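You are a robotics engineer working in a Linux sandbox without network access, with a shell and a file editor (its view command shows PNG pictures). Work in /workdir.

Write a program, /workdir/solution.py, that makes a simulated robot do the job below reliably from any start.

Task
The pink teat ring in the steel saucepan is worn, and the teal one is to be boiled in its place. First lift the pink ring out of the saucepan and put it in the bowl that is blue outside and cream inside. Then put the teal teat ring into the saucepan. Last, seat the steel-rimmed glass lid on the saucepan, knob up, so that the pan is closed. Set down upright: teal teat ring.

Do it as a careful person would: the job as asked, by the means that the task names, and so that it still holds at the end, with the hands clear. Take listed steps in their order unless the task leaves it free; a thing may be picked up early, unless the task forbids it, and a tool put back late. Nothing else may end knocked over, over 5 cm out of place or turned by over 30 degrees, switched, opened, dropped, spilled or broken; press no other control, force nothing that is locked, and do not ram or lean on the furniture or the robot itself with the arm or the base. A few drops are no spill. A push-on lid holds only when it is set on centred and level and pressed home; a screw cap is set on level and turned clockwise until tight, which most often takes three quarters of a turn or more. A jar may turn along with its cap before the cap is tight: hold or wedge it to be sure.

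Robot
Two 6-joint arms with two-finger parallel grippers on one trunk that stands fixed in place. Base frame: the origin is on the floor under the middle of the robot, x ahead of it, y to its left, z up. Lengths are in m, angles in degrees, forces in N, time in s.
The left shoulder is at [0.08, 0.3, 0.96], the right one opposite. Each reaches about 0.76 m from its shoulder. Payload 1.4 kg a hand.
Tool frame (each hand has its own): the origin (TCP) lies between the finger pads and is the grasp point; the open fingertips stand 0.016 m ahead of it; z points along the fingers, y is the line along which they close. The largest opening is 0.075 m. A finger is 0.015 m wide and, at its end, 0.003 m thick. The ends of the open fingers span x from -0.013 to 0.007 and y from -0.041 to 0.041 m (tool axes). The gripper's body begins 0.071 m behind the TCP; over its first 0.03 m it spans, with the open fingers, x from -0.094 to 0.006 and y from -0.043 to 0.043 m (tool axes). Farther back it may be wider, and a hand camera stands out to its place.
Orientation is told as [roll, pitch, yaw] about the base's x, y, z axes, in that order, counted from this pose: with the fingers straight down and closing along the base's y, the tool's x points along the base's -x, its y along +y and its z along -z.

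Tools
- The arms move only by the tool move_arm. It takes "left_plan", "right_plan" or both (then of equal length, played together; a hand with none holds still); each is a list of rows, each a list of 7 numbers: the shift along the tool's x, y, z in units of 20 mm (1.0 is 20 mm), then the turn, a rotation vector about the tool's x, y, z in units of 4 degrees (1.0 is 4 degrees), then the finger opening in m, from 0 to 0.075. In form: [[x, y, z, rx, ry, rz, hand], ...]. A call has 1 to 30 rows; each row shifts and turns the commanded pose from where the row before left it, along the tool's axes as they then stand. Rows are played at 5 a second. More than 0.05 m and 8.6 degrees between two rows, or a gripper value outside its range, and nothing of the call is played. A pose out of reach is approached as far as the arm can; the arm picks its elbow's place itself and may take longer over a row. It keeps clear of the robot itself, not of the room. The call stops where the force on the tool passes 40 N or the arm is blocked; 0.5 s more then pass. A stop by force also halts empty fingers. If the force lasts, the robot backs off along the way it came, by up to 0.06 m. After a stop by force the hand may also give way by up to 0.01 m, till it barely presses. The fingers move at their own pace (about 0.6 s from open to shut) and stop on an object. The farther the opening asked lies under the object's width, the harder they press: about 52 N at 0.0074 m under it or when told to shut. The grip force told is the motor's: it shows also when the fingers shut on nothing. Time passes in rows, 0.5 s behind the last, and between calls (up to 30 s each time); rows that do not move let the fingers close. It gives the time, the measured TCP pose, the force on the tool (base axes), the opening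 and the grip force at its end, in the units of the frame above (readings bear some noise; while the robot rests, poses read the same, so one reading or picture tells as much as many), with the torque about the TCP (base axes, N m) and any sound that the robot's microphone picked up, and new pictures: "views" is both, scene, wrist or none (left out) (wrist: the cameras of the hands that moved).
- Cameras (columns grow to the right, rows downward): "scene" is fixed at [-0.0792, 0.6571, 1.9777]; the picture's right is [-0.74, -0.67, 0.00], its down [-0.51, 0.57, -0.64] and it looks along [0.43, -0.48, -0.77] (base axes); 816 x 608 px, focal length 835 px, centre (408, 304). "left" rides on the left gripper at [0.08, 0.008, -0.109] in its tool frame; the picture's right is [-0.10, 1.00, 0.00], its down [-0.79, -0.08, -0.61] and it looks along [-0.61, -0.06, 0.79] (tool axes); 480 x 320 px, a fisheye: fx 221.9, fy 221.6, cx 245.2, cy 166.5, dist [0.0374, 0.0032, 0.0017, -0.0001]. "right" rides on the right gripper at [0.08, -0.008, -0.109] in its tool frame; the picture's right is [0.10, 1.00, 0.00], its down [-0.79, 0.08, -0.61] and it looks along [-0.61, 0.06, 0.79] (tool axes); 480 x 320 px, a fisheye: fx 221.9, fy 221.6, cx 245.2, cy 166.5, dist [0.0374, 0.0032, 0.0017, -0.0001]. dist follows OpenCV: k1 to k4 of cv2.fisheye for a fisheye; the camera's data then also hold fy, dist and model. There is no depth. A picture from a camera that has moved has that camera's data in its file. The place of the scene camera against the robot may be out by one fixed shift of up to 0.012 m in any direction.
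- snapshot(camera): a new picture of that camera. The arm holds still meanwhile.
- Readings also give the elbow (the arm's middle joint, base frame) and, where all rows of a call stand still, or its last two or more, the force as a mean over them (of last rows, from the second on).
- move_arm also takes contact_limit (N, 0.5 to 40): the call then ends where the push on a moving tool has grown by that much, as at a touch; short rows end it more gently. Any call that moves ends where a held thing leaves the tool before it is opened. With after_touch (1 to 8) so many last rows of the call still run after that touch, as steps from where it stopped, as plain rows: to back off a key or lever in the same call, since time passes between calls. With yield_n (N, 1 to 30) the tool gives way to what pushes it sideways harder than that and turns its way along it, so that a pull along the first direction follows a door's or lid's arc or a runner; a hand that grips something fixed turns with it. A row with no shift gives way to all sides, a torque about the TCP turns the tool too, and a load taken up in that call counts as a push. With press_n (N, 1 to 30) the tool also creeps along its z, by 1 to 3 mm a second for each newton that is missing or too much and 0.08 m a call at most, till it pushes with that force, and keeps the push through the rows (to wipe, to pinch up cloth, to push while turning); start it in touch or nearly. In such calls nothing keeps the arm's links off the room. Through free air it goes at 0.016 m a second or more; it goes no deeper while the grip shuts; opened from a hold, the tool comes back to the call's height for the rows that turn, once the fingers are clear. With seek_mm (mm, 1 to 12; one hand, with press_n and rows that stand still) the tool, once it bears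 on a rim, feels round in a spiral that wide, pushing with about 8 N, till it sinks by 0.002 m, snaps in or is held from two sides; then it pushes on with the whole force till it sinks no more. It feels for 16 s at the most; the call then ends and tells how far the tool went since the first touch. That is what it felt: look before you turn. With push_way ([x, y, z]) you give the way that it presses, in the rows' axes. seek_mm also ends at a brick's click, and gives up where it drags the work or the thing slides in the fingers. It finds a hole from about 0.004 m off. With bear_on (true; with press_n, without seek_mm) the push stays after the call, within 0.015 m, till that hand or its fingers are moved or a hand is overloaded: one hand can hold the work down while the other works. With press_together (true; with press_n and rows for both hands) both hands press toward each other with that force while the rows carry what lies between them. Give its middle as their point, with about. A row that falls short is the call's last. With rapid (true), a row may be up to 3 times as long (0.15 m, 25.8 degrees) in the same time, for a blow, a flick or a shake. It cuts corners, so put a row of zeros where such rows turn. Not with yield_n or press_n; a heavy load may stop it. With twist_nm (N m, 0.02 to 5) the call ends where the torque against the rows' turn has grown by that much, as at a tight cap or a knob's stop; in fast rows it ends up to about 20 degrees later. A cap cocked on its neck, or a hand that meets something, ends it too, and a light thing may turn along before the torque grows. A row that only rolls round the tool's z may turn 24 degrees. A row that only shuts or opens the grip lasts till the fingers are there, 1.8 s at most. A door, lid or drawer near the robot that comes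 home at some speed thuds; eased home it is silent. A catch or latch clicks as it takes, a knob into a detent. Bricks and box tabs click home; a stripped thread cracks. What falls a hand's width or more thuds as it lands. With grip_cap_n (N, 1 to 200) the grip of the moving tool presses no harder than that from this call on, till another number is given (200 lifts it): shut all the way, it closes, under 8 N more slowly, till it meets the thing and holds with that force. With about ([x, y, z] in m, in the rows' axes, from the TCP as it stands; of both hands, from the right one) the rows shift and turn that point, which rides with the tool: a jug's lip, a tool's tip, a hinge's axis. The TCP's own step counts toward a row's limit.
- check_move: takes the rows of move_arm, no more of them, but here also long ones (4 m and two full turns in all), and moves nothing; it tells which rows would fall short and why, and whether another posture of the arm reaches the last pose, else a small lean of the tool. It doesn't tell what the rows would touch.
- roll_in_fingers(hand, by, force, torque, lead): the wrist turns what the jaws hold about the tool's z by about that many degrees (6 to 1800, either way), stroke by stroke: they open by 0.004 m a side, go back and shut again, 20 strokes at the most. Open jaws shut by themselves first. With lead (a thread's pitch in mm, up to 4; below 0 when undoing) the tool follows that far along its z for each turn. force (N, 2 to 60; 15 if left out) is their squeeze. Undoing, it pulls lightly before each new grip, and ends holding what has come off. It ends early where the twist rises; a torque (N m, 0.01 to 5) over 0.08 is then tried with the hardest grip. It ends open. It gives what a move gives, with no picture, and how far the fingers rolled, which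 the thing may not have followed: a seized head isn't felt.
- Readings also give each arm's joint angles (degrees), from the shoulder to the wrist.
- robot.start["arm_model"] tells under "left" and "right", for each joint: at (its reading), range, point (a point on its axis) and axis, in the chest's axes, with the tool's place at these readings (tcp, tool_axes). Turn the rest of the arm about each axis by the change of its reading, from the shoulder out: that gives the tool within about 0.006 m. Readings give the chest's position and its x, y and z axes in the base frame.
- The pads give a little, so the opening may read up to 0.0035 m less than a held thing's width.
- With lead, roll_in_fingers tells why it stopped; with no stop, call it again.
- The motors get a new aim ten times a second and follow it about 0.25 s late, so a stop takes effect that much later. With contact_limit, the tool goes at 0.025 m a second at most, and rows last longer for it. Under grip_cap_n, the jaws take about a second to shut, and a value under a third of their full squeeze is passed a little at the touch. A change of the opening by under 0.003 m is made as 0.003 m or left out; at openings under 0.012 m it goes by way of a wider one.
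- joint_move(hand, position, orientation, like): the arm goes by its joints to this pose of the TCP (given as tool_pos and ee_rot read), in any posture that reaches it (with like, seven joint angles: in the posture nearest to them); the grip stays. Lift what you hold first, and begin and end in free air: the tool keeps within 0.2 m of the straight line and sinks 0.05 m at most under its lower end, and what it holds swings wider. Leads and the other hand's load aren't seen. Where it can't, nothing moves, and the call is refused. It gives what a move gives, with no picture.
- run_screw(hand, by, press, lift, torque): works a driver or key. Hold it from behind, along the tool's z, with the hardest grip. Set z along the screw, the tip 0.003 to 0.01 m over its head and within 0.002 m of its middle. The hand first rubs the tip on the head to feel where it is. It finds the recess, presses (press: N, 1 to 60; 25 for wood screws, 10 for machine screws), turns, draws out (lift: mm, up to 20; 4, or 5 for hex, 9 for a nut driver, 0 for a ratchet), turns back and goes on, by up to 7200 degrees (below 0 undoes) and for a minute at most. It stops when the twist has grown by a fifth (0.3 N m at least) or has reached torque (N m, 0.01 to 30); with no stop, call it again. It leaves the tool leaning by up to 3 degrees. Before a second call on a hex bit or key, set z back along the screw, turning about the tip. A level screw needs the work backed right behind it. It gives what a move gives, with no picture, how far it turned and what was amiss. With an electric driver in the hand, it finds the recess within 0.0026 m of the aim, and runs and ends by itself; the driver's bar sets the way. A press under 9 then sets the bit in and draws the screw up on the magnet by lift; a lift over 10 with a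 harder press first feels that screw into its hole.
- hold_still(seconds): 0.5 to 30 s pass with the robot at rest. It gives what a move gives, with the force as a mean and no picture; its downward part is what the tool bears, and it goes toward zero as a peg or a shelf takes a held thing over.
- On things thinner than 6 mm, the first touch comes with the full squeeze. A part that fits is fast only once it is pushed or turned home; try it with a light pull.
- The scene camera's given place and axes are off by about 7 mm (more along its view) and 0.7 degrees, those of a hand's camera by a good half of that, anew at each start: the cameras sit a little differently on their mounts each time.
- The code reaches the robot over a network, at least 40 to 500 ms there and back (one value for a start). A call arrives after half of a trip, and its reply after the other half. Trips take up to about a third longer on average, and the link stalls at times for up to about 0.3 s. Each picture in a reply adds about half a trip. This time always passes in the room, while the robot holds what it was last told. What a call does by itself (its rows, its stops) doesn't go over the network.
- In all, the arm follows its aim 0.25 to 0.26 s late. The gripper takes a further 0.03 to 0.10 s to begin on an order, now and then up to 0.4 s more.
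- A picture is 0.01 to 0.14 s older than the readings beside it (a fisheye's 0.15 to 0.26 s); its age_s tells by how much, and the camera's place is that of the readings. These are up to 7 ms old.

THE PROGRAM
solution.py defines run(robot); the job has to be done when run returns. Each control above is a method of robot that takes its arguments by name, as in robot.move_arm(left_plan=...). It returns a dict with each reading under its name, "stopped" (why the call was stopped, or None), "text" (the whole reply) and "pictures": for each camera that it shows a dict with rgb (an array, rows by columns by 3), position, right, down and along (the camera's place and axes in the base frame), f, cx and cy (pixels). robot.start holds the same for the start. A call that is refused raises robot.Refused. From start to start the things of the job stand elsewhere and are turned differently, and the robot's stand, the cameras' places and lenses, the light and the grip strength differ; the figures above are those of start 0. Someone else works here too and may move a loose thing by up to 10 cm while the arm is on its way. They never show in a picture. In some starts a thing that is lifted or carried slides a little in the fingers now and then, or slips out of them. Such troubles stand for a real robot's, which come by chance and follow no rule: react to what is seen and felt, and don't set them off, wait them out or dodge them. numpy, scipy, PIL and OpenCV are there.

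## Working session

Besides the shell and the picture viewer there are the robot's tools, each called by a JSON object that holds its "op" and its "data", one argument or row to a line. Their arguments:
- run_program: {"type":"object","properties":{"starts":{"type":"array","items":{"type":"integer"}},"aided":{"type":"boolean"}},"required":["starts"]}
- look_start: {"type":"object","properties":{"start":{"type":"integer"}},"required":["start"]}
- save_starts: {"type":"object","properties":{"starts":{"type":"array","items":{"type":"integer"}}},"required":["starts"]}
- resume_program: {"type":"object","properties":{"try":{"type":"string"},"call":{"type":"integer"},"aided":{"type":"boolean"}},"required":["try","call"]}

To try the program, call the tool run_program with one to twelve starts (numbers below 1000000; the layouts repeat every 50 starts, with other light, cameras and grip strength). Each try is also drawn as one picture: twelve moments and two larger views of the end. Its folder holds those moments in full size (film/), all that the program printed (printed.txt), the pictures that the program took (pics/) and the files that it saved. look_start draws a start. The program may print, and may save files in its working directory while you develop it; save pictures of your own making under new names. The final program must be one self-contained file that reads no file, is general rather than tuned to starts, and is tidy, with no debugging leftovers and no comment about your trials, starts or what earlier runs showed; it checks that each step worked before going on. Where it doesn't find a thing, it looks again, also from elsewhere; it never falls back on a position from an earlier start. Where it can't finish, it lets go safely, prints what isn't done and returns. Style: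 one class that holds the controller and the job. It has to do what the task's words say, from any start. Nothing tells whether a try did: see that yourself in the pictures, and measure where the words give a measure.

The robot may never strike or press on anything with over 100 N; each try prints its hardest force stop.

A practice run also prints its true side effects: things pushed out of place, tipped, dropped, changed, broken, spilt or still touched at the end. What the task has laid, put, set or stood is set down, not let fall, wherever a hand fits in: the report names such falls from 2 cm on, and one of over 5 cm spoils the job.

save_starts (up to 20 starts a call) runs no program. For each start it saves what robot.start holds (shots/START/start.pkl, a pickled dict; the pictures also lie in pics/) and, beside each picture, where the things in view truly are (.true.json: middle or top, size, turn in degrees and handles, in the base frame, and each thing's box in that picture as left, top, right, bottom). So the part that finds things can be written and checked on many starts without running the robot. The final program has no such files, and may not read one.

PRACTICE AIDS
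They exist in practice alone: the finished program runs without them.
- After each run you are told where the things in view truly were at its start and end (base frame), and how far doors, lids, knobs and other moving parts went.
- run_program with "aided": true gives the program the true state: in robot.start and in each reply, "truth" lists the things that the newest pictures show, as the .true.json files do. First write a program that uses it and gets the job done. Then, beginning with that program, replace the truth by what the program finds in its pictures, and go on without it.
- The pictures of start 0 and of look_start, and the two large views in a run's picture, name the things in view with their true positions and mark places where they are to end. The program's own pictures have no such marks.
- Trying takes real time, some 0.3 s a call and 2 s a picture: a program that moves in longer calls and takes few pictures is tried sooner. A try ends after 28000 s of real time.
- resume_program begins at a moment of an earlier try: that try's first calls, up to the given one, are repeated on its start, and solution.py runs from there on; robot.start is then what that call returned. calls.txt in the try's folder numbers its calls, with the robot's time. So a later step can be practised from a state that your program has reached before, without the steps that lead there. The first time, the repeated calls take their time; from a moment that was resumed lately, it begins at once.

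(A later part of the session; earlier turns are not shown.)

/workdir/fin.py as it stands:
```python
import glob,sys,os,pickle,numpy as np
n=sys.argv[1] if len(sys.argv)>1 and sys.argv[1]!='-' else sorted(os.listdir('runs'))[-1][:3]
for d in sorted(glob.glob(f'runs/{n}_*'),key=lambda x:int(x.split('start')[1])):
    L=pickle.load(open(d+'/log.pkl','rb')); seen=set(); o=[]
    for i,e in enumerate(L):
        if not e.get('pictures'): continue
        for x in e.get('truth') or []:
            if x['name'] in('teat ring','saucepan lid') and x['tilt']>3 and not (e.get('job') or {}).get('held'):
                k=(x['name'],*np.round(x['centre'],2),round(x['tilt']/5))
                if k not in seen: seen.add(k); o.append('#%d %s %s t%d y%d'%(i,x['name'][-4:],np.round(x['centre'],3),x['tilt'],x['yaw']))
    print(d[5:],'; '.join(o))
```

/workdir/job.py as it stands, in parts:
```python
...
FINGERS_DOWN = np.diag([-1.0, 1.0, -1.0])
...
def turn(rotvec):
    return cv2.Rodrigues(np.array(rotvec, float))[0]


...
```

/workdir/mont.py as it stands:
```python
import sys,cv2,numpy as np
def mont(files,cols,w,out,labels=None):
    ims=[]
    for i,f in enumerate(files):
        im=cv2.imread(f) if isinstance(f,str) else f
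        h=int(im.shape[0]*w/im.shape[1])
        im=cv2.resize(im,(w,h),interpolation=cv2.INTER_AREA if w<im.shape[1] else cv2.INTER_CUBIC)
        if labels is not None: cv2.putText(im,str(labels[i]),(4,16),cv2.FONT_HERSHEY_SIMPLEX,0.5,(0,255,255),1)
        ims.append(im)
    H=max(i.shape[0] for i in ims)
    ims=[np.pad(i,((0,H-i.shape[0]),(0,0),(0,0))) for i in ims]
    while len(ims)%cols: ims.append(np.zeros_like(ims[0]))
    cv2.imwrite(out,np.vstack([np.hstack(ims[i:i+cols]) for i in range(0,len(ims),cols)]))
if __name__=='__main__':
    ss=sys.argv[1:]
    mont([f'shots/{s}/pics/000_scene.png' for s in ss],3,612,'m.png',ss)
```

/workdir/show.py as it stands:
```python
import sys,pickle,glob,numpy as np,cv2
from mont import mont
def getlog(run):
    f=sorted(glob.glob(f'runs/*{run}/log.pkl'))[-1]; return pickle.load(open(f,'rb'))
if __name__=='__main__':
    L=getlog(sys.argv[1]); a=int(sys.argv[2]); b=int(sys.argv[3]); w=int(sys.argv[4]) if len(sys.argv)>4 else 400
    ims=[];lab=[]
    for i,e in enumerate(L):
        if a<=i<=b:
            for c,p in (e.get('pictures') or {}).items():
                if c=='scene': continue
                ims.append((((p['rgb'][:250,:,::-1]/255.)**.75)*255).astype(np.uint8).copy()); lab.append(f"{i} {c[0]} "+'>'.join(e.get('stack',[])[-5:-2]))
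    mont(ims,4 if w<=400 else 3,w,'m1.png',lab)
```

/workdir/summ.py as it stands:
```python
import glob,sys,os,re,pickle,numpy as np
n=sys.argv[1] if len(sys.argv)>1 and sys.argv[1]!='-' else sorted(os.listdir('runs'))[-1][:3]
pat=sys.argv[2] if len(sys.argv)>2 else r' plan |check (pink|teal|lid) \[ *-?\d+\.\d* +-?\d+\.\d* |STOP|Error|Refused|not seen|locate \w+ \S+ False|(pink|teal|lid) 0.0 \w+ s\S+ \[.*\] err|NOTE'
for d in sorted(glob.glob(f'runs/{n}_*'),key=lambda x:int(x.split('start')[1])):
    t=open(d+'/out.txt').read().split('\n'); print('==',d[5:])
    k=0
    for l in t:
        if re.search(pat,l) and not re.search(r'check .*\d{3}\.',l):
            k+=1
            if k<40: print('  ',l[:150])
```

```bash
cd /workdir && python fin.py 019; python summ.py 019 'NOTE (lost|forced|detour|not firm)|STOP|Stopped|Error|rescue|standing|locate \w+ \S+ False|final.*(\d\d\.|[5-9]\.)| plan ' | cut -c1-110
```

```text
019_start209 
019_start213 
019_start320 #42 ring [ 0.41  -0.2    0.888] t72 y-95; #62 ring [ 0.463 -0.231  0.879] t96 y-117; #90 ring [ 0.459 -0.213  0.873] t115 y-99
019_start326 
019_start327 
019_start328 
019_start329 
019_start330 
019_start331 
019_start332 #67 ring [0.782 0.184 0.882] t17 y125
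019_start333 
019_start335 
== 019_start209
   pink plan 0.0 34.0 0.0 cost 3.5 reach 0.0150 room 0.0202
   STOPPED 29 stopped in row 1 (right hand): the held thing left the tool; the commanded pose is now the measu
   teal plan 0.0 58.0 0.0 cost 11.8 reach 0.0196 room 0.0236
   NOTE teal final [-13.9  -1.9 -10.9]
   NOTE teal final [-16.1  -0.3   6.7]
   teal plan 0.0 58.0 0.0 cost 11.8 reach 0.0204 room 0.0236
   NOTE teal final [-2.1 -1.8 -5.1]
   NOTE not firm
   teal plan 0.0 58.0 0.0 cost 11.8 reach 0.0192 room 0.0236
   NOTE teal final [-6.9 -1.5 -1.8]
   lid plan 0.0 32.0 0.0 cost 3.2 reach 0.0467 room 0.0550
   lid plan 0.0 32.0 0.0 cost 3.2 reach 0.0797 room 0.0550
== 019_start213
   pink plan 0.0 36.0 0.0 cost 3.6 reach 0.0210 room 0.0183
   teal plan -20.0 66.0 30.0 cost 30.1 reach 0.0141 room 0.0168
   NOTE teal final [ 5.   1.2 -4.4]
   lid plan 0.0 44.0 0.0 cost 4.4 reach 0.1219 room 0.0528
== 019_start320
   pink plan 0.0 24.0 0.0 cost 2.4 reach 0.0194 room 0.0273
   NOTE pink final [-5.1  1.2 -3.4]
   STOPPED 37 stopped in row 4 (right hand): the held thing left the tool; the commanded pose is now the measu
   NOTE lost pink
   pink rescue plan collar [0.] [84.] left 41.0 cost 21.9 reach 0.0636 room 0.0089
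   pink rescue plan dome [0.] [84.] left 41.0 cost 65.8 reach 0.0710 room 0.0035
   STOPPED 57 stopped in row 10 (right hand): the held thing left the tool; the commanded pose is now the meas
   NOTE lost pink
   pink rescue plan collar [-6.] [120.] left 68.0 cost 19.9 reach 0.0535 room 0.0095
   pink rescue plan dome [0.] [132.] left 80.0 cost 26.0 reach 0.1064 room 0.0111
   teal plan 0.0 46.0 0.0 cost 10.6 reach 0.0194 room 0.0440
   NOTE teal final [-5.8 -0.8 -0.9]
   NOTE teal final [ 5.7 -0.6  0.4]
   NOTE teal final [-11.8  -1.1  -6.8]
   teal plan 0.0 46.0 0.0 cost 10.6 reach 0.0184 room 0.0441
   NOTE teal final [8.7 0.7 1.5]
   NOTE teal final [-18.4  -0.5  -8.6]
   NOTE teal final [ 5.4 -0.   0.3]
   teal plan 0.0 46.0 0.0 cost 10.6 reach 0.0180 room 0.0443
   NOTE teal final [11.3 -0.4  2.9]
   NOTE teal final [-23.7  -2.   -5.8]
   teal plan 0.0 46.0 0.0 cost 10.6 reach 0.0171 room 0.0445
   NOTE teal final [ 9.4 -0.   1.1]
   NOTE teal final [-12.8  -0.6  -8.5]
   lid plan 0.0 42.0 0.0 cost 4.2 reach 0.1740 room 0.0532
== 019_start326
   pink plan 0.0 24.0 0.0 cost 2.4 reach 0.0219 room 0.0274
   teal plan 0.0 40.0 0.0 cost 6.0 reach 0.0139 room 0.0506
   teal plan 0.0 50.0 0.0 cost 11.0 reach 0.0214 room 0.0446
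   NOTE teal final [-5.4 -0.6  0.9]
   NOTE teal final [ 5.5 -0.6  0.5]
   STOPPED 80 stopped in row 1 (left hand): the held thing left the tool; the commanded pose is now the measur
   lid plan 0.0 42.0 0.0 cost 4.2 reach 0.1946 room 0.0532
== 019_start327
   pink plan 0.0 30.0 0.0 cost 3.0 reach 0.0193 room 0.0232
   teal plan 0.0 50.0 0.0 cost 11.0 reach 0.0182 room 0.0446
   NOTE teal final [-6.5  0.1  0. ]
   NOTE teal final [ 5.3 -0.2 -0.9]
   NOTE teal final [-12.3   0.4  -7.7]
   teal plan 0.0 50.0 0.0 cost 11.0 reach 0.0170 room 0.0446
   NOTE not firm
   teal plan 0.0 50.0 0.0 cost 11.0 reach 0.0173 room 0.0446
   NOTE teal final [-6.5 -0.1 -1. ]
   NOTE teal final [ 6.  -0.4 -0.5]
   NOTE teal final [-11.4  -0.4  -5.9]
   teal plan 0.0 50.0 0.0 cost 11.0 reach 0.0177 room 0.0446
   NOTE teal final [-5.5 -0.2  0.8]
   NOTE not firm
   lid plan 0.0 36.0 0.0 cost 3.6 reach 0.1518 room 0.0544
== 019_start328
   pink plan 0.0 26.0 0.0 cost 2.6 reach 0.0173 room 0.0260
   teal plan 0.0 54.0 0.0 cost 11.4 reach 0.0216 room 0.0341
   lid plan 0.0 34.0 0.0 cost 3.4 reach 0.1225 room 0.0547
   NOTE lid final [-7.7 -0.5 -1. ]
   NOTE lid final [ 5.1 -0.6 -1.3]
== 019_start329
   pink plan 0.0 28.0 0.0 cost 2.8 reach 0.0224 room 0.0244
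   teal plan 0.0 46.0 0.0 cost 10.6 reach 0.0170 room 0.0494
   lid plan 0.0 32.0 0.0 cost 3.2 reach 0.1734 room 0.0550
== 019_start330
   pink plan 0.0 24.0 0.0 cost 2.4 reach 0.0201 room 0.0275
   STOPPED 32 stopped in row 7 (right hand): the held thing left the tool; the commanded pose is now the measu
   NOTE lost pink
   pink plan 0.0 20.0 0.0 cost 2.4 reach 0.0145 room 0.0186
   NOTE not firm
   pink plan 0.0 22.0 0.0 cost 2.4 reach 0.0251 room 0.0171
   teal plan -10.0 58.0 0.0 cost 13.1 reach 0.0641 room 0.0175
   lid plan 0.0 38.0 0.0 cost 3.8 reach 0.1792 room 0.0540
== 019_start331
   pink plan 0.0 36.0 0.0 cost 3.6 reach 0.0166 room 0.0185
   teal plan 0.0 38.0 0.0 cost 3.9 reach 0.0158 room 0.0510
   locate teal 0.0 False s1.09 [0.1 0.2 0.8] [0. 0. 1.]
   lid plan 0.0 44.0 0.0 cost 4.4 reach 0.1750 room 0.0528
== 019_start332
   pink plan 0.0 32.0 0.0 cost 3.2 reach 0.0182 room 0.0216
   teal plan 0.0 66.0 30.0 cost 27.0 reach 0.0157 room 0.0168
   NOTE teal final [ 2.9  0.7 -5.4]
   locate teal 0.0 False s1.10 [0.9 0.2 0.5] [0. 0. 1.]
   lid plan 0.0 46.0 0.0 cost 4.6 reach 0.1886 room 0.0524
   NOTE lid final [-7.5 -0.2 -1.5]
== 019_start333
   pink plan 0.0 28.0 0.0 cost 2.8 reach 0.0201 room 0.0244
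   STOPPED 33 stopped in row 3 (right hand): the held thing left the tool; the commanded pose is now the measu
   teal plan 0.0 38.0 0.0 cost 3.9 reach 0.0155 room 0.0189
   NOTE not firm
   teal plan 0.0 38.0 0.0 cost 4.4 reach 0.0143 room 0.0194
   teal plan 0.0 54.0 0.0 cost 11.4 reach 0.0209 room 0.0253
   lid plan 0.0 32.0 0.0 cost 3.2 reach 0.1193 room 0.0550
== 019_start335
   pink plan 0.0 24.0 0.0 cost 2.4 reach 0.0186 room 0.0273
   STOPPED 31 stopped in row 5 (right hand): the held thing left the tool; the commanded pose is now the measu
   STOPPED 34 stopped in row 10 (right hand): the held thing left the tool; the commanded pose is now the meas
   NOTE lost pink
   pink plan 0.0 22.0 0.0 cost 2.2 reach 0.0260 room 0.0180
   NOTE pink final [-6.4  1.4 -3.5]
   teal plan 0.0 52.0 0.0 cost 11.2 reach 0.0180 room 0.0376
   lid plan 0.0 42.0 0.0 cost 4.2 reach 0.1776 room 0.0532
   lid plan 0.0 42.0 0.0 cost 4.2 reach 0.1386 room 0.0532
```

```bash
cd /workdir && cat > kin.py <<'EOF'
import numpy as np
from job import *
from show import getlog
def model(L,h):
    m=L[0]['arm_model'][h]; return m
def fk(m,q):
    T=np.eye(4)
    for j,a in zip(m['joints'],q):
        R=turn(np.array(j['axis'])*np.radians(a-j['at'])); p=np.array(j['point'])
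        X=np.eye(4); X[:3,:3]=R; X[:3,3]=p-R@p; T=T@X
    return T[:3,:3]@m['tcp']+T[:3,3]+[0,0,.96], T[:3,:3]@np.array(m['tool_axes']).T
def ik(m,p,A,q0):
    q0=np.array(q0,float); idx=[i for i in range(len(q0)) if i!=2] if len(q0)==7 else list(range(6))
    def f(x):
        q=q0.copy(); q[idx]=x; a,B=fk(m,q); return np.r_[(a-p)*5,Rotation.from_matrix(A.T@B).as_rotvec()]
    q=q0.copy(); q[idx]=least_squares(f,q0[idx]).x; return q
def rd(e,h): return np.array(e[h+'_tool_pos']),Rotation.from_euler("xyz",e[h+"_ee_rot"],degrees=True).as_matrix()@FINGERS_DOWN
def commanded(L,h):
    p,A=rd(L[0],h); out=[(p,A)]
    for e in L[1:]:
        for r in e['args'].get(h+'_plan',[]):
            p=p+A@np.array(r[:3])*.02; A=A@turn(np.radians(np.array(r[3:6])*4))
        if e['stopped'] and h+'_plan' in e['args']: p,A=rd(e,h)
        out.append((p,A))
    return out
if __name__=='__main__':
    import sys
    L=getlog(sys.argv[1]); h=sys.argv[2]; m=model(L,h); C=commanded(L,h); np.set_printoptions(suppress=True,linewidth=200,precision=2)
    pq=None
    for i in range(int(sys.argv[3]),int(sys.argv[4])):
        e=L[i]
        if e['stack'][-2]=='look': continue
        q=np.array(e[h+'_joint angles']); qc=ik(m,*C[i],q); qm=ik(m,*rd(e,h),q); k=[0,1,3,4,5,6]
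        if pq is not None: print(i,e['stack'][-3][:5],'dcmd',np.round(qc-pq,1)[k],'lag',np.round(qm-qc,1)[k],'off',np.round((rd(e,h)[0]-C[i][0])*1000).astype(int))
        pq=qc
EOF
python -c "
from show import getlog
L=getlog('019_start320'); m=L[0]['arm_model']['left']; print({k:(v if k!='joints' else v[:2]) for k,v in m.items()})
print([i for i,e in enumerate(L) if i and 'approach' in e['stack'] and 'left_plan' in e['args']][::6])"; python kin.py 019_start320 left 98 140
```

```text
{'at': [-0.29, 26.49, 0.0, 92.43, 62.04, 90.41, -0.25], 'range': [[-148.0, 173.0], [-88.0, 118.0], [0.0, 0.0], [2.0, 175.0], [-88.0, 88.0], [2.0, 178.0], [-118.0, 118.0]], 'point': [[0.06, 0.3, -0.0409], [0.08, 0.3001, 0.0], [0.08, 0.3001, 0.0], [0.1977, 0.3007, 0.2363], [0.4412, 0.3019, 0.1703], [0.4795, 0.3021, 0.0957], [0.4394, 0.3022, 0.061]], 'axis': [[0.0, 0.0, -1.0], [-0.0051, 1.0, 0.0], [0.0, 0.0, 0.0], [-0.0051, 1.0, 0.0], [-0.0051, 1.0, 0.0], [0.9998, 0.0051, -0.0168], [0.0168, -0.007, 0.9998]], 'slides': [False, False, False, False, False, False, False], 'tcp': [0.3932, 0.3031, -0.0692], 'tool_axes': [[-0.9999, -0.0007, 0.0168], [-0.0006, 1.0, 0.007], [-0.0168, 0.007, -0.9998]]}
[104, 110, 122, 128, 140, 146, 158, 164, 191, 197]Traceback (most recent call last):
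  File "/workdir/kin.py", line 33, in <module>
    q=np.array(e[h+'_joint angles']); qc=ik(m,*C[i],q); qm=ik(m,*rd(e,h),q); k=[0,1,3,4,5,6]
                                         ~~^^^^^^^^^^^
  File "/workdir/kin.py", line 16, in ik
    q=q0.copy(); q[idx]=least_squares(f,q0[idx]).x; return q
                        ~~~~~~~~~~~~~^^^^^^^^^^^
    return func(*args, **kwargs)
    vector_fun = VectorFunction(
        fun_wrapped,
    ...<6 lines>...
        workers=workers
    )
    self._update_fun()
    ~~~~~~~~~~~~~~~~^^
    self.f = self.fun_wrapped(xp_copy(self.x))
             ~~~~~~~~~~~~~~~~^^^^^^^^^^^^^^^^^
    return np.atleast_1d(self.fun(x))
                         ~~~~~~~~^^^
    return self.f(x, *self.args, **self.kwargs)
           ~~~~~~^^^^^^^^^^^^^^^^^^^^^^^^^^^^^^
  File "/workdir/kin.py", line 15, in f
    q=q0.copy(); q[idx]=x; a,B=fk(m,q); return np.r_[(a-p)*5,Rotation.from_matrix(A.T@B).as_rotvec()]
                               ~~^^^^^
  File "/workdir/kin.py", line 8, in fk
    for j,a in zip(m['joints'],q):
                   ~^^^^^^^^^^
KeyError: 'joints'
```

```bash
cd /workdir && cp job.py v6.py && wc -l job.py && sed -n 1,420p job.py
```

```text
1091 job.py
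"""Swap the pink teat ring in the saucepan for the teal one, then close the pan.

The arms' readings are only good to about a centimetre, so every grasp and every
set-down is steered by the camera of the hand that does it.
"""
import cv2
import numpy as np
from scipy.optimize import least_squares
from scipy.spatial.transform import Rotation

UP = np.array([0.0, 0.0, 1.0])
LEVEL = np.array([1.0, 1.0, 0.0])
FINGERS_DOWN = np.diag([-1.0, 1.0, -1.0])
SIDE = {"left": 1.0, "right": -1.0}
OPEN = 0.075

# The arm: its upright first axis (for the left side), link lengths and the wrist in tool axes.
SHOULDER, SHOULDER_OFFSET = np.array([0.06, 0.3, 0.96]), 0.02
UPPER_ARM, FOREARM, WRIST_LINK, FOREARM_KINK = 0.264, 0.2523, 0.074, np.radians(13.8)
WRIST = np.array([-0.044, 0.0, -0.166])

# A finger's outline as its camera sees it; y counts from the pad.
FINGER_EDGES = np.array([
    [[-0.051, 0.002, -0.0365], [-0.009, 0.0, 0.011]],
    [[0.006, 0.0024, 0.016], [0.006, 0.0075, -0.012]],
    [[0.006, 0.0075, -0.012], [0.006, 0.0249, -0.054]],
])
FINGER_CORNERS = np.array([
    [0.007, 0.0, 0.017], [-0.009, 0.0, 0.015], [0.007, 0.003, 0.017], [0.007, 0.027, -0.056],
    [0.007, 0.029, -0.072], [0.007, 0.0, -0.072], [-0.075, 0.0, -0.065],
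])

# The hand as balls: x, y, z, radius, and a weight that lets the fingertips go nearer to things.
FINGER_BALLS = np.array([
    [-0.001, 0.001, 0.013, 0.003, 4], [0.003, 0.0, -0.010, 0.006, 1],
    [0.0, 0.008, -0.033, 0.009, 1], [-0.002, 0.018, -0.058, 0.012, 1],
])
HAND_BALLS = np.array([
    *[[x, y, -0.085, 0.016, 1] for x in (-0.008, -0.08) for y in (-0.033, 0.033)],
    *np.linspace([0.087, 0.008, -0.118, 0.015, 1], [0.01, 0.008, -0.122, 0.012, 1], 5),
    *[[-0.044, 0.0, z, 0.04, 1] for z in (-0.13, -0.18, -0.24)],
])

WORKSPACE = np.array([0.55, 0.0, 0.85])  # the middle of the counter top within reach
# Points of the counter that the left hand looks at for a lost thing, each with the hand's roll.
SEARCH = [(0.5, 0.3, 0), (0.7, 0.3, 0), (0.65, 0.1, 0), (0.5, 0.0, 0), (0.68, 0.0, 75), (0.6, -0.12, 75), (0.45, 0.5, 0)]
# Round edges of each thing: radius, height over its foot, and +1 where the inside is brighter.
RIMS = {
    "bowl": [(0.075, 0.0677, 1)],
    "pan": [(0.0895, 0.0927, 1)],
    "lid": [(0.0905, 0.010, 1), (0.0793, 0.010, -1)],
}
# A teat ring's convex parts as circles (radius, height): flange, collar, dome and tip of the teat.
RING_PARTS = [
    [(0.023, 0.0), (0.023, 0.005)],
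    [(0.0205, 0.005), (0.0205, 0.0175), (0.019, 0.020)],
    [(0.0123, 0.020), (0.012, 0.028), (0.007, 0.036)],
    [(0.0055, 0.036), (0.006, 0.047), (0.002, 0.052)],
]
RING_HOLLOW = [(0.0185, 0.0)]
RING_LYING = np.radians(117.0)  # how far from upright a fallen ring comes to rest
FLOORS = {"pan": 0.005, "bowl": 0.008}  # the height of each vessel's floor
FEET = {"pan": 0.084, "bowl": 0.05}  # and the radius of its foot
LID_SEAT = 0.086  # of the seated lid's foot over the pan's
# How a lid may lie on the pan or lean on it: its lean, how many directions to try, and its height.
LID_LEANS = [(0, 1, 0.09), (13, 7, 0.085), (26, 12, 0.06), (39, 16, 0.055), (52, 20, 0.07)]
PAN_HANDLE = np.linspace([0.1, 0.08], [0.245, 0.09], 10)  # radius and height along its middle
# What the hand has to keep clear of: hoops of inner radius, outer radius and height.
HOOPS = {
    "pan": [(0.082, 0.090, 0.093), (0.0, 0.085, 0.005)],
    "bowl": [(0.067, 0.075, 0.068), (0.05, 0.07, 0.035), (0.035, 0.06, 0.016), (0.0, 0.05, 0.008)],
    "lid": [(0.0, 0.091, 0.013), (0.0, 0.07, 0.023), (0.0, 0.045, 0.031), (0.0, 0.02, 0.058)],
    "pink": [(0.0, 0.023, 0.052)],
    "teal": [(0.0, 0.023, 0.052)],
}
# Where a thing can be gripped: the height over its foot, and the opening that goes round it there.
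GRIPS = {"teat": (0.045, 0.045), "dome": (0.028, 0.04), "collar": (0.012, 0.062), "knob": (0.048, OPEN)}
BITE = np.array([0.002, 0.0, 0.006])  # where that point is to lie in the tool frame
TRAVEL_HEIGHT = 0.185
# The way down to a thing, as heights and how far back the hand is there. It ends in a forward
# sweep, so that no joint turns round in its play on the last stretch.
DESCENT = ([0.0, 0.07, 0.14], [0.0, 0.05, 0.065])
SELF_RIGHTING = 40.0  # a ring let go at up to this lean, in degrees, falls onto its foot
# A collar's colour: its hue in degrees, and the mix of red, green and blue that shows it best.
COLOURS = {"pink": (338.0, [0.7, -1.0, 0.3]), "teal": (187.0, [-1.0, 0.7, 0.3])}


def unit(v):
    return v / (np.linalg.norm(v, axis=-1, keepdims=True) + 1e-12)


def turn(rotvec):
    return cv2.Rodrigues(np.array(rotvec, float))[0]


def swing(a, b):
    """The smallest rotation that takes direction a to direction b."""
    normal = np.cross(a, b)
    if np.linalg.norm(normal) < 1e-6:
        normal = np.cross(a, [0.6, 0.8, 0.0])
    return turn(unit(normal) * np.radians(angle(a, b)))


def angle(a, b):
    return np.degrees(np.arccos(np.clip((a * b).sum(-1), -1.0, 1.0)))


def circle(count):
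    a = np.linspace(0.0, 2 * np.pi, count, endpoint=False)
    return np.stack([np.cos(a), np.sin(a), 0 * a], -1)


def orientation(heading, tilt, roll=0.0):
    """Tool axes for fingers tilted forward from straight down, all in degrees."""
    angles = np.stack(np.broadcast_arrays(heading, -tilt, -roll), -1)
    return Rotation.from_euler("ZYZ", angles, degrees=True).as_matrix() @ FINGERS_DOWN


def dip(name, axis):
    """How far the lowest point of a leaning ring or lid lies under the middle of its foot."""
    radius, height = np.array([(0.08, 0.0)] if name == "lid" else sum(RING_PARTS, [])).T
    return (np.linalg.norm(axis[..., :2], axis=-1, keepdims=True) * radius - axis[..., 2:] * height).max(-1)


def leaning(tilt, count):
    """Directions all round that lean from upright by an angle in radians."""
    return circle(count) * np.sin(tilt) + UP * np.cos(tilt)


def project(view, points):
    local = (points - view["origin"]) @ view["axes"]
    if view["dist"] is None:
        scale = 1.0 / np.maximum(local[..., 2], 1e-3)
    else:
        radius = np.hypot(local[..., 0], local[..., 1]) + 1e-9
        theta = np.minimum(np.arctan2(radius, local[..., 2]), 1.6)
        scale = theta * np.polyval([*view["dist"][::-1], 1.0], theta ** 2) / radius
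    return local[..., :2] * scale[..., None] * view["focal"] + view["centre"]


def rays(view):
    """The direction in which each pixel looks."""
    flat = (np.dstack(np.indices(view["grey"].shape)[::-1]) - view["centre"]) / view["focal"]
    theta = bent = np.linalg.norm(flat, axis=-1, keepdims=True)
    if view["dist"] is None:
        theta = np.arctan(bent)
    else:
        for _ in range(4):
            theta = bent / np.polyval([*view["dist"][::-1], 1.0], theta ** 2)
    return np.dstack([unit(flat) * np.sin(theta), np.cos(theta)]) @ view["axes"].T


def sample(image, pixels, border=cv2.BORDER_REPLICATE):
    grid = pixels.astype(np.float32).reshape(len(pixels), -1, 2)
    return cv2.remap(image, grid, None, cv2.INTER_LINEAR, borderMode=border).reshape(pixels.shape[:-1])


def blur(image, sigma):
    return cv2.GaussianBlur(image.astype(np.float32), (0, 0), sigma)


def squared(v):
    """A field of plane vectors squared as complex numbers, so that opposite ones become equal."""
    return np.array([v[0] ** 2 - v[1] ** 2, 2 * v[0] * v[1]])


def square(size):
    return np.ones((size, size), np.uint8)


class Unfinished(Exception):
    """A step of the job cannot be done."""


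class TeatRingSwap:
    """The controller of both arms, their cameras, and the job itself."""

    trace = []

    def __init__(self, robot):
        self.robot = robot
        self.state = robot.start
        self.grip = {hand: OPEN for hand in SIDE}
        self.lean = {hand: np.eye(3) for hand in SIDE}  # true tool axes in the read ones
        self.mount = {}  # each hand camera's place and axes in the tool frame
        for hand in SIDE:
            view = self.make_view(robot.start["pictures"][hand])
            position, axes = self.pose(hand)
            self.mount[hand] = (axes.T @ (view["origin"] - position), axes.T @ view["axes"])
        self.place = {}  # the middle of each thing's foot, as last seen
        self.axis = {}  # and the direction of its top
        self.handle = np.zeros(72)  # the evidence for each direction of the pan's handle
        self.part = "teat"  # the part by which the thing in hand, or the next, is gripped
        self.carriage = None  # the tool axes in which the held thing is carried
        self.held = None  # the name of the thing in hand, and its foot and axis in the tool frame
        self.taken = None  # the pose of the hand when it took that thing

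    # ------------------------------------------------------------------ motion

    def read_axes(self, hand):
        return Rotation.from_euler("xyz", self.state[hand + "_ee_rot"], degrees=True).as_matrix() @ FINGERS_DOWN

    def pose(self, hand):
        return np.array(self.state[hand + "_tool_pos"]), self.read_axes(hand) @ self.lean[hand]

    def play(self, hand, steps, **options):
        rows = [[*map(float, step), self.grip[hand]] for step in steps]
        self.state = self.robot.move_arm(**{hand + "_plan": rows}, **options)
        if self.held and "left the tool" in str(self.state["stopped"]):
            # The thing may only have slid: the fingers tell once they have come to rest.
            still = {hand + "_plan": [[0.0] * 6 + [self.grip[hand]]] * 3}
            self.state = dict(self.robot.move_arm(**still, **options), stopped=self.state["stopped"])
        if self.held and self.state[hand + "_finger_gap"] < 0.003:
            print("NOTE lost", self.held[0])
            self.place.pop(self.held[0])
            self.held = None

    def move(self, hand, position, axes=None, pace=0.03):
        """Go in a straight line from the measured pose, easing in and out."""
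        start, start_axes = self.pose(hand)
        axes = start_axes if axes is None else axes
        shift = position - start
        read = self.read_axes(hand)
        twist = Rotation.from_matrix(read.T @ axes @ self.lean[hand].T).as_rotvec()
        count = max(np.linalg.norm(shift) / pace, np.degrees(np.linalg.norm(twist)) / 5.0)
        marks = (1 - np.cos(np.linspace(0.0, np.pi, int(count) + 2))) / 2
        steps = [np.r_[(read @ turn(twist * a)).T @ shift / 0.02, np.degrees(twist) / 4] * (b - a)
                 for a, b in zip(marks, marks[1:])]
        for first in range(0, len(steps), 30):
            self.play(hand, steps[first:first + 30])
            if self.state["stopped"]:
                return False
        reached, reached_axes = self.pose(hand)
        return np.linalg.norm(reached - position) < 0.035 and np.abs(reached_axes - axes).max() < 0.2

    def travel(self, hand, position, axes):
        """Go to a pose above the things, by way of a drawn-in pose if the straight way is out of reach."""
        start, start_axes = self.pose(hand)
        way = np.linspace(0.1, 0.9, 9)[:, None]
        turns = start_axes @ Rotation.from_rotvec(way * Rotation.from_matrix(start_axes.T @ axes).as_rotvec()).as_matrix()
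        if self.spare_reach(hand, start + way * (position - start), turns).min() < 0.002:
            middle = (start + position) / 2
            outward = (middle - self.shoulder(hand)) * LEVEL
            middle += unit(outward) * np.clip(np.linalg.norm(outward) - 0.08, 0.3, 0.55) - outward
            print("NOTE detour")
            if not self.move(hand, middle, orientation(self.heading(hand, middle), 40.0)):
                return False
        return self.move(hand, position, axes)

    def set_grip(self, hand, opening, **options):
        self.grip[hand] = opening
        self.play(hand, np.zeros((3, 6)), **options)

    @staticmethod
    def shoulder(hand):
        return SHOULDER * [1.0, SIDE[hand], 1.0]

    def heading(self, hand, point):
        outward = point - self.shoulder(hand)
        return np.degrees(np.arctan2(outward[..., 1], outward[..., 0]))

    def spare_reach(self, hand, position, axes):
        """How much farther the arm could stretch at these poses; negative where it cannot take them."""
        axes = axes @ self.lean[hand].T
        x, y, z = np.moveaxis(axes, -1, 0)
        wrist = position + axes @ WRIST - self.shoulder(hand)
        outward = unit(wrist * LEVEL)
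        pitch = np.pi - np.arctan2((z * outward).sum(-1), -z[..., 2])
        out = np.linalg.norm(wrist[..., :2], axis=-1) - SHOULDER_OFFSET - WRIST_LINK * np.sin(pitch)
        rise = wrist[..., 2] - WRIST_LINK * np.cos(pitch)
        span = np.hypot(out, rise)
        fold = np.clip((span ** 2 + FOREARM ** 2 - UPPER_ARM ** 2) / (2 * span * FOREARM), -1.0, 1.0)
        bend = pitch - np.arctan2(out, rise) - np.arccos(fold) - FOREARM_KINK
        unrolled = np.cross(np.cross(UP, outward), z)
        roll = np.arctan2((y * unrolled).sum(-1), (x * unrolled).sum(-1))
        in_range = (np.abs(bend) < np.radians(83)) & (np.abs(roll) < np.radians(112))
        return np.where(in_range, UPPER_ARM + FOREARM - span, -1.0)

    # ------------------------------------------------------------------ pictures

    @staticmethod
    def make_view(picture):
        colour = blur(picture["rgb"], 0.7)
        grey = colour.mean(-1)
        colour /= np.median(colour[grey > 30] / grey[grey > 30, None], axis=0)
        return {
            "colour": colour, "grey": grey, "tone": np.sqrt(grey + 5), "clear": np.ones_like(grey),
            "origin": np.array(picture["position"], float),
            "axes": np.column_stack([picture[key] for key in ("right", "down", "along")]),
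            "focal": np.array([picture["f"], picture.get("fy", picture["f"])]),
            "centre": np.array([picture["cx"], picture["cy"]]) - 0.5,
            "dist": picture["dist"] if picture.get("model") == "fisheye" else None,
        }

    def look(self, hand):
        """A picture of a hand's camera, placed by the hand's pose, with the gripper masked out."""
        self.play(hand, np.zeros((1, 6)), views="wrist")
        return self.hand_view(hand)

    def hand_view(self, hand):
        view = self.make_view(self.state["pictures"][hand])
        view["origin"], view["axes"] = self.mount[hand]
        clear = np.zeros(view["grey"].shape, np.uint8)
        cv2.circle(clear, tuple(view["centre"].astype(int).tolist()), int(1.09 * view["focal"][0]), 1, -1)
        corners = FINGER_CORNERS + [0.0, self.state[hand + "_finger_gap"] / 2, 0.0]
        body = np.linspace([0.007, -0.05, -0.062], [0.007, 0.05, -0.062], 5)
        for part in (corners, corners * [1, -1, 1], np.r_[body, body - [0.03, 0.0, 0.08]]):
            cv2.fillConvexPoly(clear, cv2.convexHull(project(view, part).astype(np.int32)), 0)
        view["clear"] = cv2.erode(clear, square(5), borderValue=0).astype(np.float32)
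        position, axes = self.pose(hand)
        view["origin"], view["axes"] = position + axes @ view["origin"], axes @ view["axes"]
        return view

    def overview(self):
        return self.make_view(self.robot.snapshot(camera="scene")["pictures"]["scene"])

    @staticmethod
    def fit_edges(image, clear, outline, spread, windows):
        """Fit the parameters of outline(x) -> (pixels, normals toward the dark side) to an image.

        Returns the parameters, and which points are in view and which lie on an edge.
        """
        x = np.zeros(len(spread))
        for window in windows:
            pixels, normals = outline(x)
            steps = np.arange(-window - 1, window + 1.01, 0.5)
            profile = sample(image, pixels[:, None] + steps[:, None] * normals[:, None])
            drop, steps = profile[:, :-2] - profile[:, 2:], steps[1:-1]
            left, middle, right = drop[:, :-2], drop[:, 1:-1], drop[:, 2:]
            peaks = middle * ((middle >= left) & (middle > right)) * np.exp(-0.5 * (steps[1:-1] / window) ** 2)
            best = np.arange(len(pixels)), peaks.argmax(1)
            a, b, c = left[best], middle[best], right[best]
            offset = steps[1:-1][best[1]] + 0.25 * (a - c) / np.minimum(a - 2 * b + c, -1e-6)
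            found = pixels + offset[:, None] * normals
            seen = sample(clear, pixels, cv2.BORDER_CONSTANT) > 0.9
            good = seen & (peaks[best] > 0.15)

            def misfit(x):
                return np.r_[((outline(x)[0] - found) * normals).sum(1) * good, 0.3 * x / spread]

            x = least_squares(misfit, x, loss="cauchy", f_scale=0.6, x_scale=spread, max_nfev=12).x
        return x, seen, good & (np.abs(misfit(x)[:len(good)]) < 0.8)

    def fit_mount(self, hand):
        """Correct the camera's place on the hand from the dark fingers against a bright wall."""
        view = self.look(hand)
        tone = view["tone"]
        origin, axes = self.mount[hand]
        edges = FINGER_EDGES + [0.0, self.state[hand + "_finger_gap"] / 2, 0.0]
        edges = np.r_[edges, edges[:, ::-1] * [1, -1, 1]]
        along = np.linspace(0.1, 0.9, 10)[:, None, None]
        points = (edges[:, 0] * (1 - along) + edges[:, 1] * along).reshape(-1, 3)
        ahead = points + 0.01 * np.tile(edges[:, 1] - edges[:, 0], (len(along), 1))

        def outline(x):
            moved = dict(view, origin=origin + x[:3], axes=turn(x[3:]) @ axes)
            pixels = project(moved, points)
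            return pixels, unit(project(moved, ahead) - pixels) @ [[0.0, 1.0], [-1.0, 0.0]]

        def contrast(shift):
            pixels, normals = outline(np.r_[shift, 0.0, 0.0, 0.0])
            return np.tanh(sample(tone, pixels - 3 * normals) - sample(tone, pixels + 3 * normals)).sum()

        shifts = np.mgrid[-5:6, -5:6, -2:3].reshape(3, -1).T * [0.0025, 0.0025, 0.005] @ axes.T
        origin = origin + max(shifts, key=contrast)
        x, _, on_edge = self.fit_edges(view["grey"] / 25, np.ones_like(tone), outline,
                                       np.repeat([0.004, 0.006], 3), (6, 4, 2))
        if on_edge.mean() > 0.75:
            self.mount[hand] = (origin + x[:3], turn(x[3:]) @ axes)
        return on_edge.mean() > 0.75

    def fit_rim(self, view, name, foot, axis, windows=(6, 4, 2, 2)):
        """Refine the pose of a round thing from a near guess: foot, axis and a score of 0 to 1."""
        frame = swing(UP, axis)
        height = RIMS[name][0][1]
        middle = foot + axis * height
        points = np.array([circle(120) * r + UP * (z - height) for r, z, _ in RIMS[name]])
        signs = np.array([sign for _, _, sign in RIMS[name]])[:, None, None]

        def outline(x):
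            pixels = project(view, middle + x[:3] + points @ (frame @ turn([x[3], x[4], 0.0])).T)
            normals = unit(np.roll(pixels, -1, 1) - np.roll(pixels, 1, 1)) @ [[0.0, 1.0], [-1.0, 0.0]]
            return pixels.reshape(-1, 2), (normals * signs).reshape(-1, 2)

        spread = np.array([0.02, 0.02, 0.02, 0.08, 0.08])
        x, seen, on_edge = self.fit_edges(view["tone"], view["clear"], outline, spread, windows)
        axis = frame @ turn([x[3], x[4], 0.0]) @ UP
        # A band counts most where both of its edges show: that tells the lid from the bare pan.
        matched = np.sqrt(on_edge.mean() * on_edge.reshape(len(points), -1).all(0).mean())
        return middle + x[:3] - axis * height, axis, matched / max(seen.mean(), 0.45)

    def find_rim(self, view, name, near, within, axis=UP):
        """Search the picture, flattened onto the plane of the rim, for a round thing: its fits."""
        cell, (radius, height, _) = 0.002, RIMS[name][0]
        cells = int((within + radius) / cell) + 10
        grid = np.mgrid[-cells:cells + 1, -cells:cells + 1] * cell
        plane = near + np.dstack([*grid, 0 * grid[0] + height]) @ swing(UP, axis).T
        pixels = project(view, plane)
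        slope = np.array(np.gradient(blur(sample(view["tone"], pixels), 1.3)))
        slope *= sample(view["clear"], pixels, cv2.BORDER_CONSTANT) / (np.hypot(*slope) + 0.12)
        offsets = np.mgrid[-60:61, -60:61] * cell
        distance = np.hypot(*offsets) + 1e-9
        outward = offsets / distance
        above = (view["origin"] - plane[0, 0]) @ axis
        guesses = []
        for scale in np.arange(0.85, 1.16, 0.03):
            if abs(above / scale - above) > 0.035:
                continue
            bands = np.array([-sign * np.exp(-0.5 * ((distance - r * scale) / 0.0015) ** 2) for r, _, sign in RIMS[name]])
            # Squared slopes ignore which side is brighter, so that glare beside a rim does not hide it.
            kernels = np.r_[outward * bands.sum(0), squared(outward) * np.abs(bands).sum(0)] / np.abs(bands).sum()
            score = sum(cv2.filter2D(s, -1, k.astype(np.float32), borderType=cv2.BORDER_CONSTANT)
                        for s, k in zip(np.r_[slope, squared(slope)], kernels))
            peak = (score == cv2.dilate(score, square(15))) & (np.hypot(*grid) < within)
            guesses += [(value, view["origin"] + (point - view["origin"]) / scale - axis * height)
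                        for value, point in zip(score[peak], plane[peak])]
        fits = []
        for _, guess in sorted(guesses, key=lambda g: -g[0])[:8]:
            fits.append(self.fit_rim(view, name, guess, axis))
            if fits[-1][2] > 0.8 and self.could_be(view, name, *fits[-1][:2]):
```

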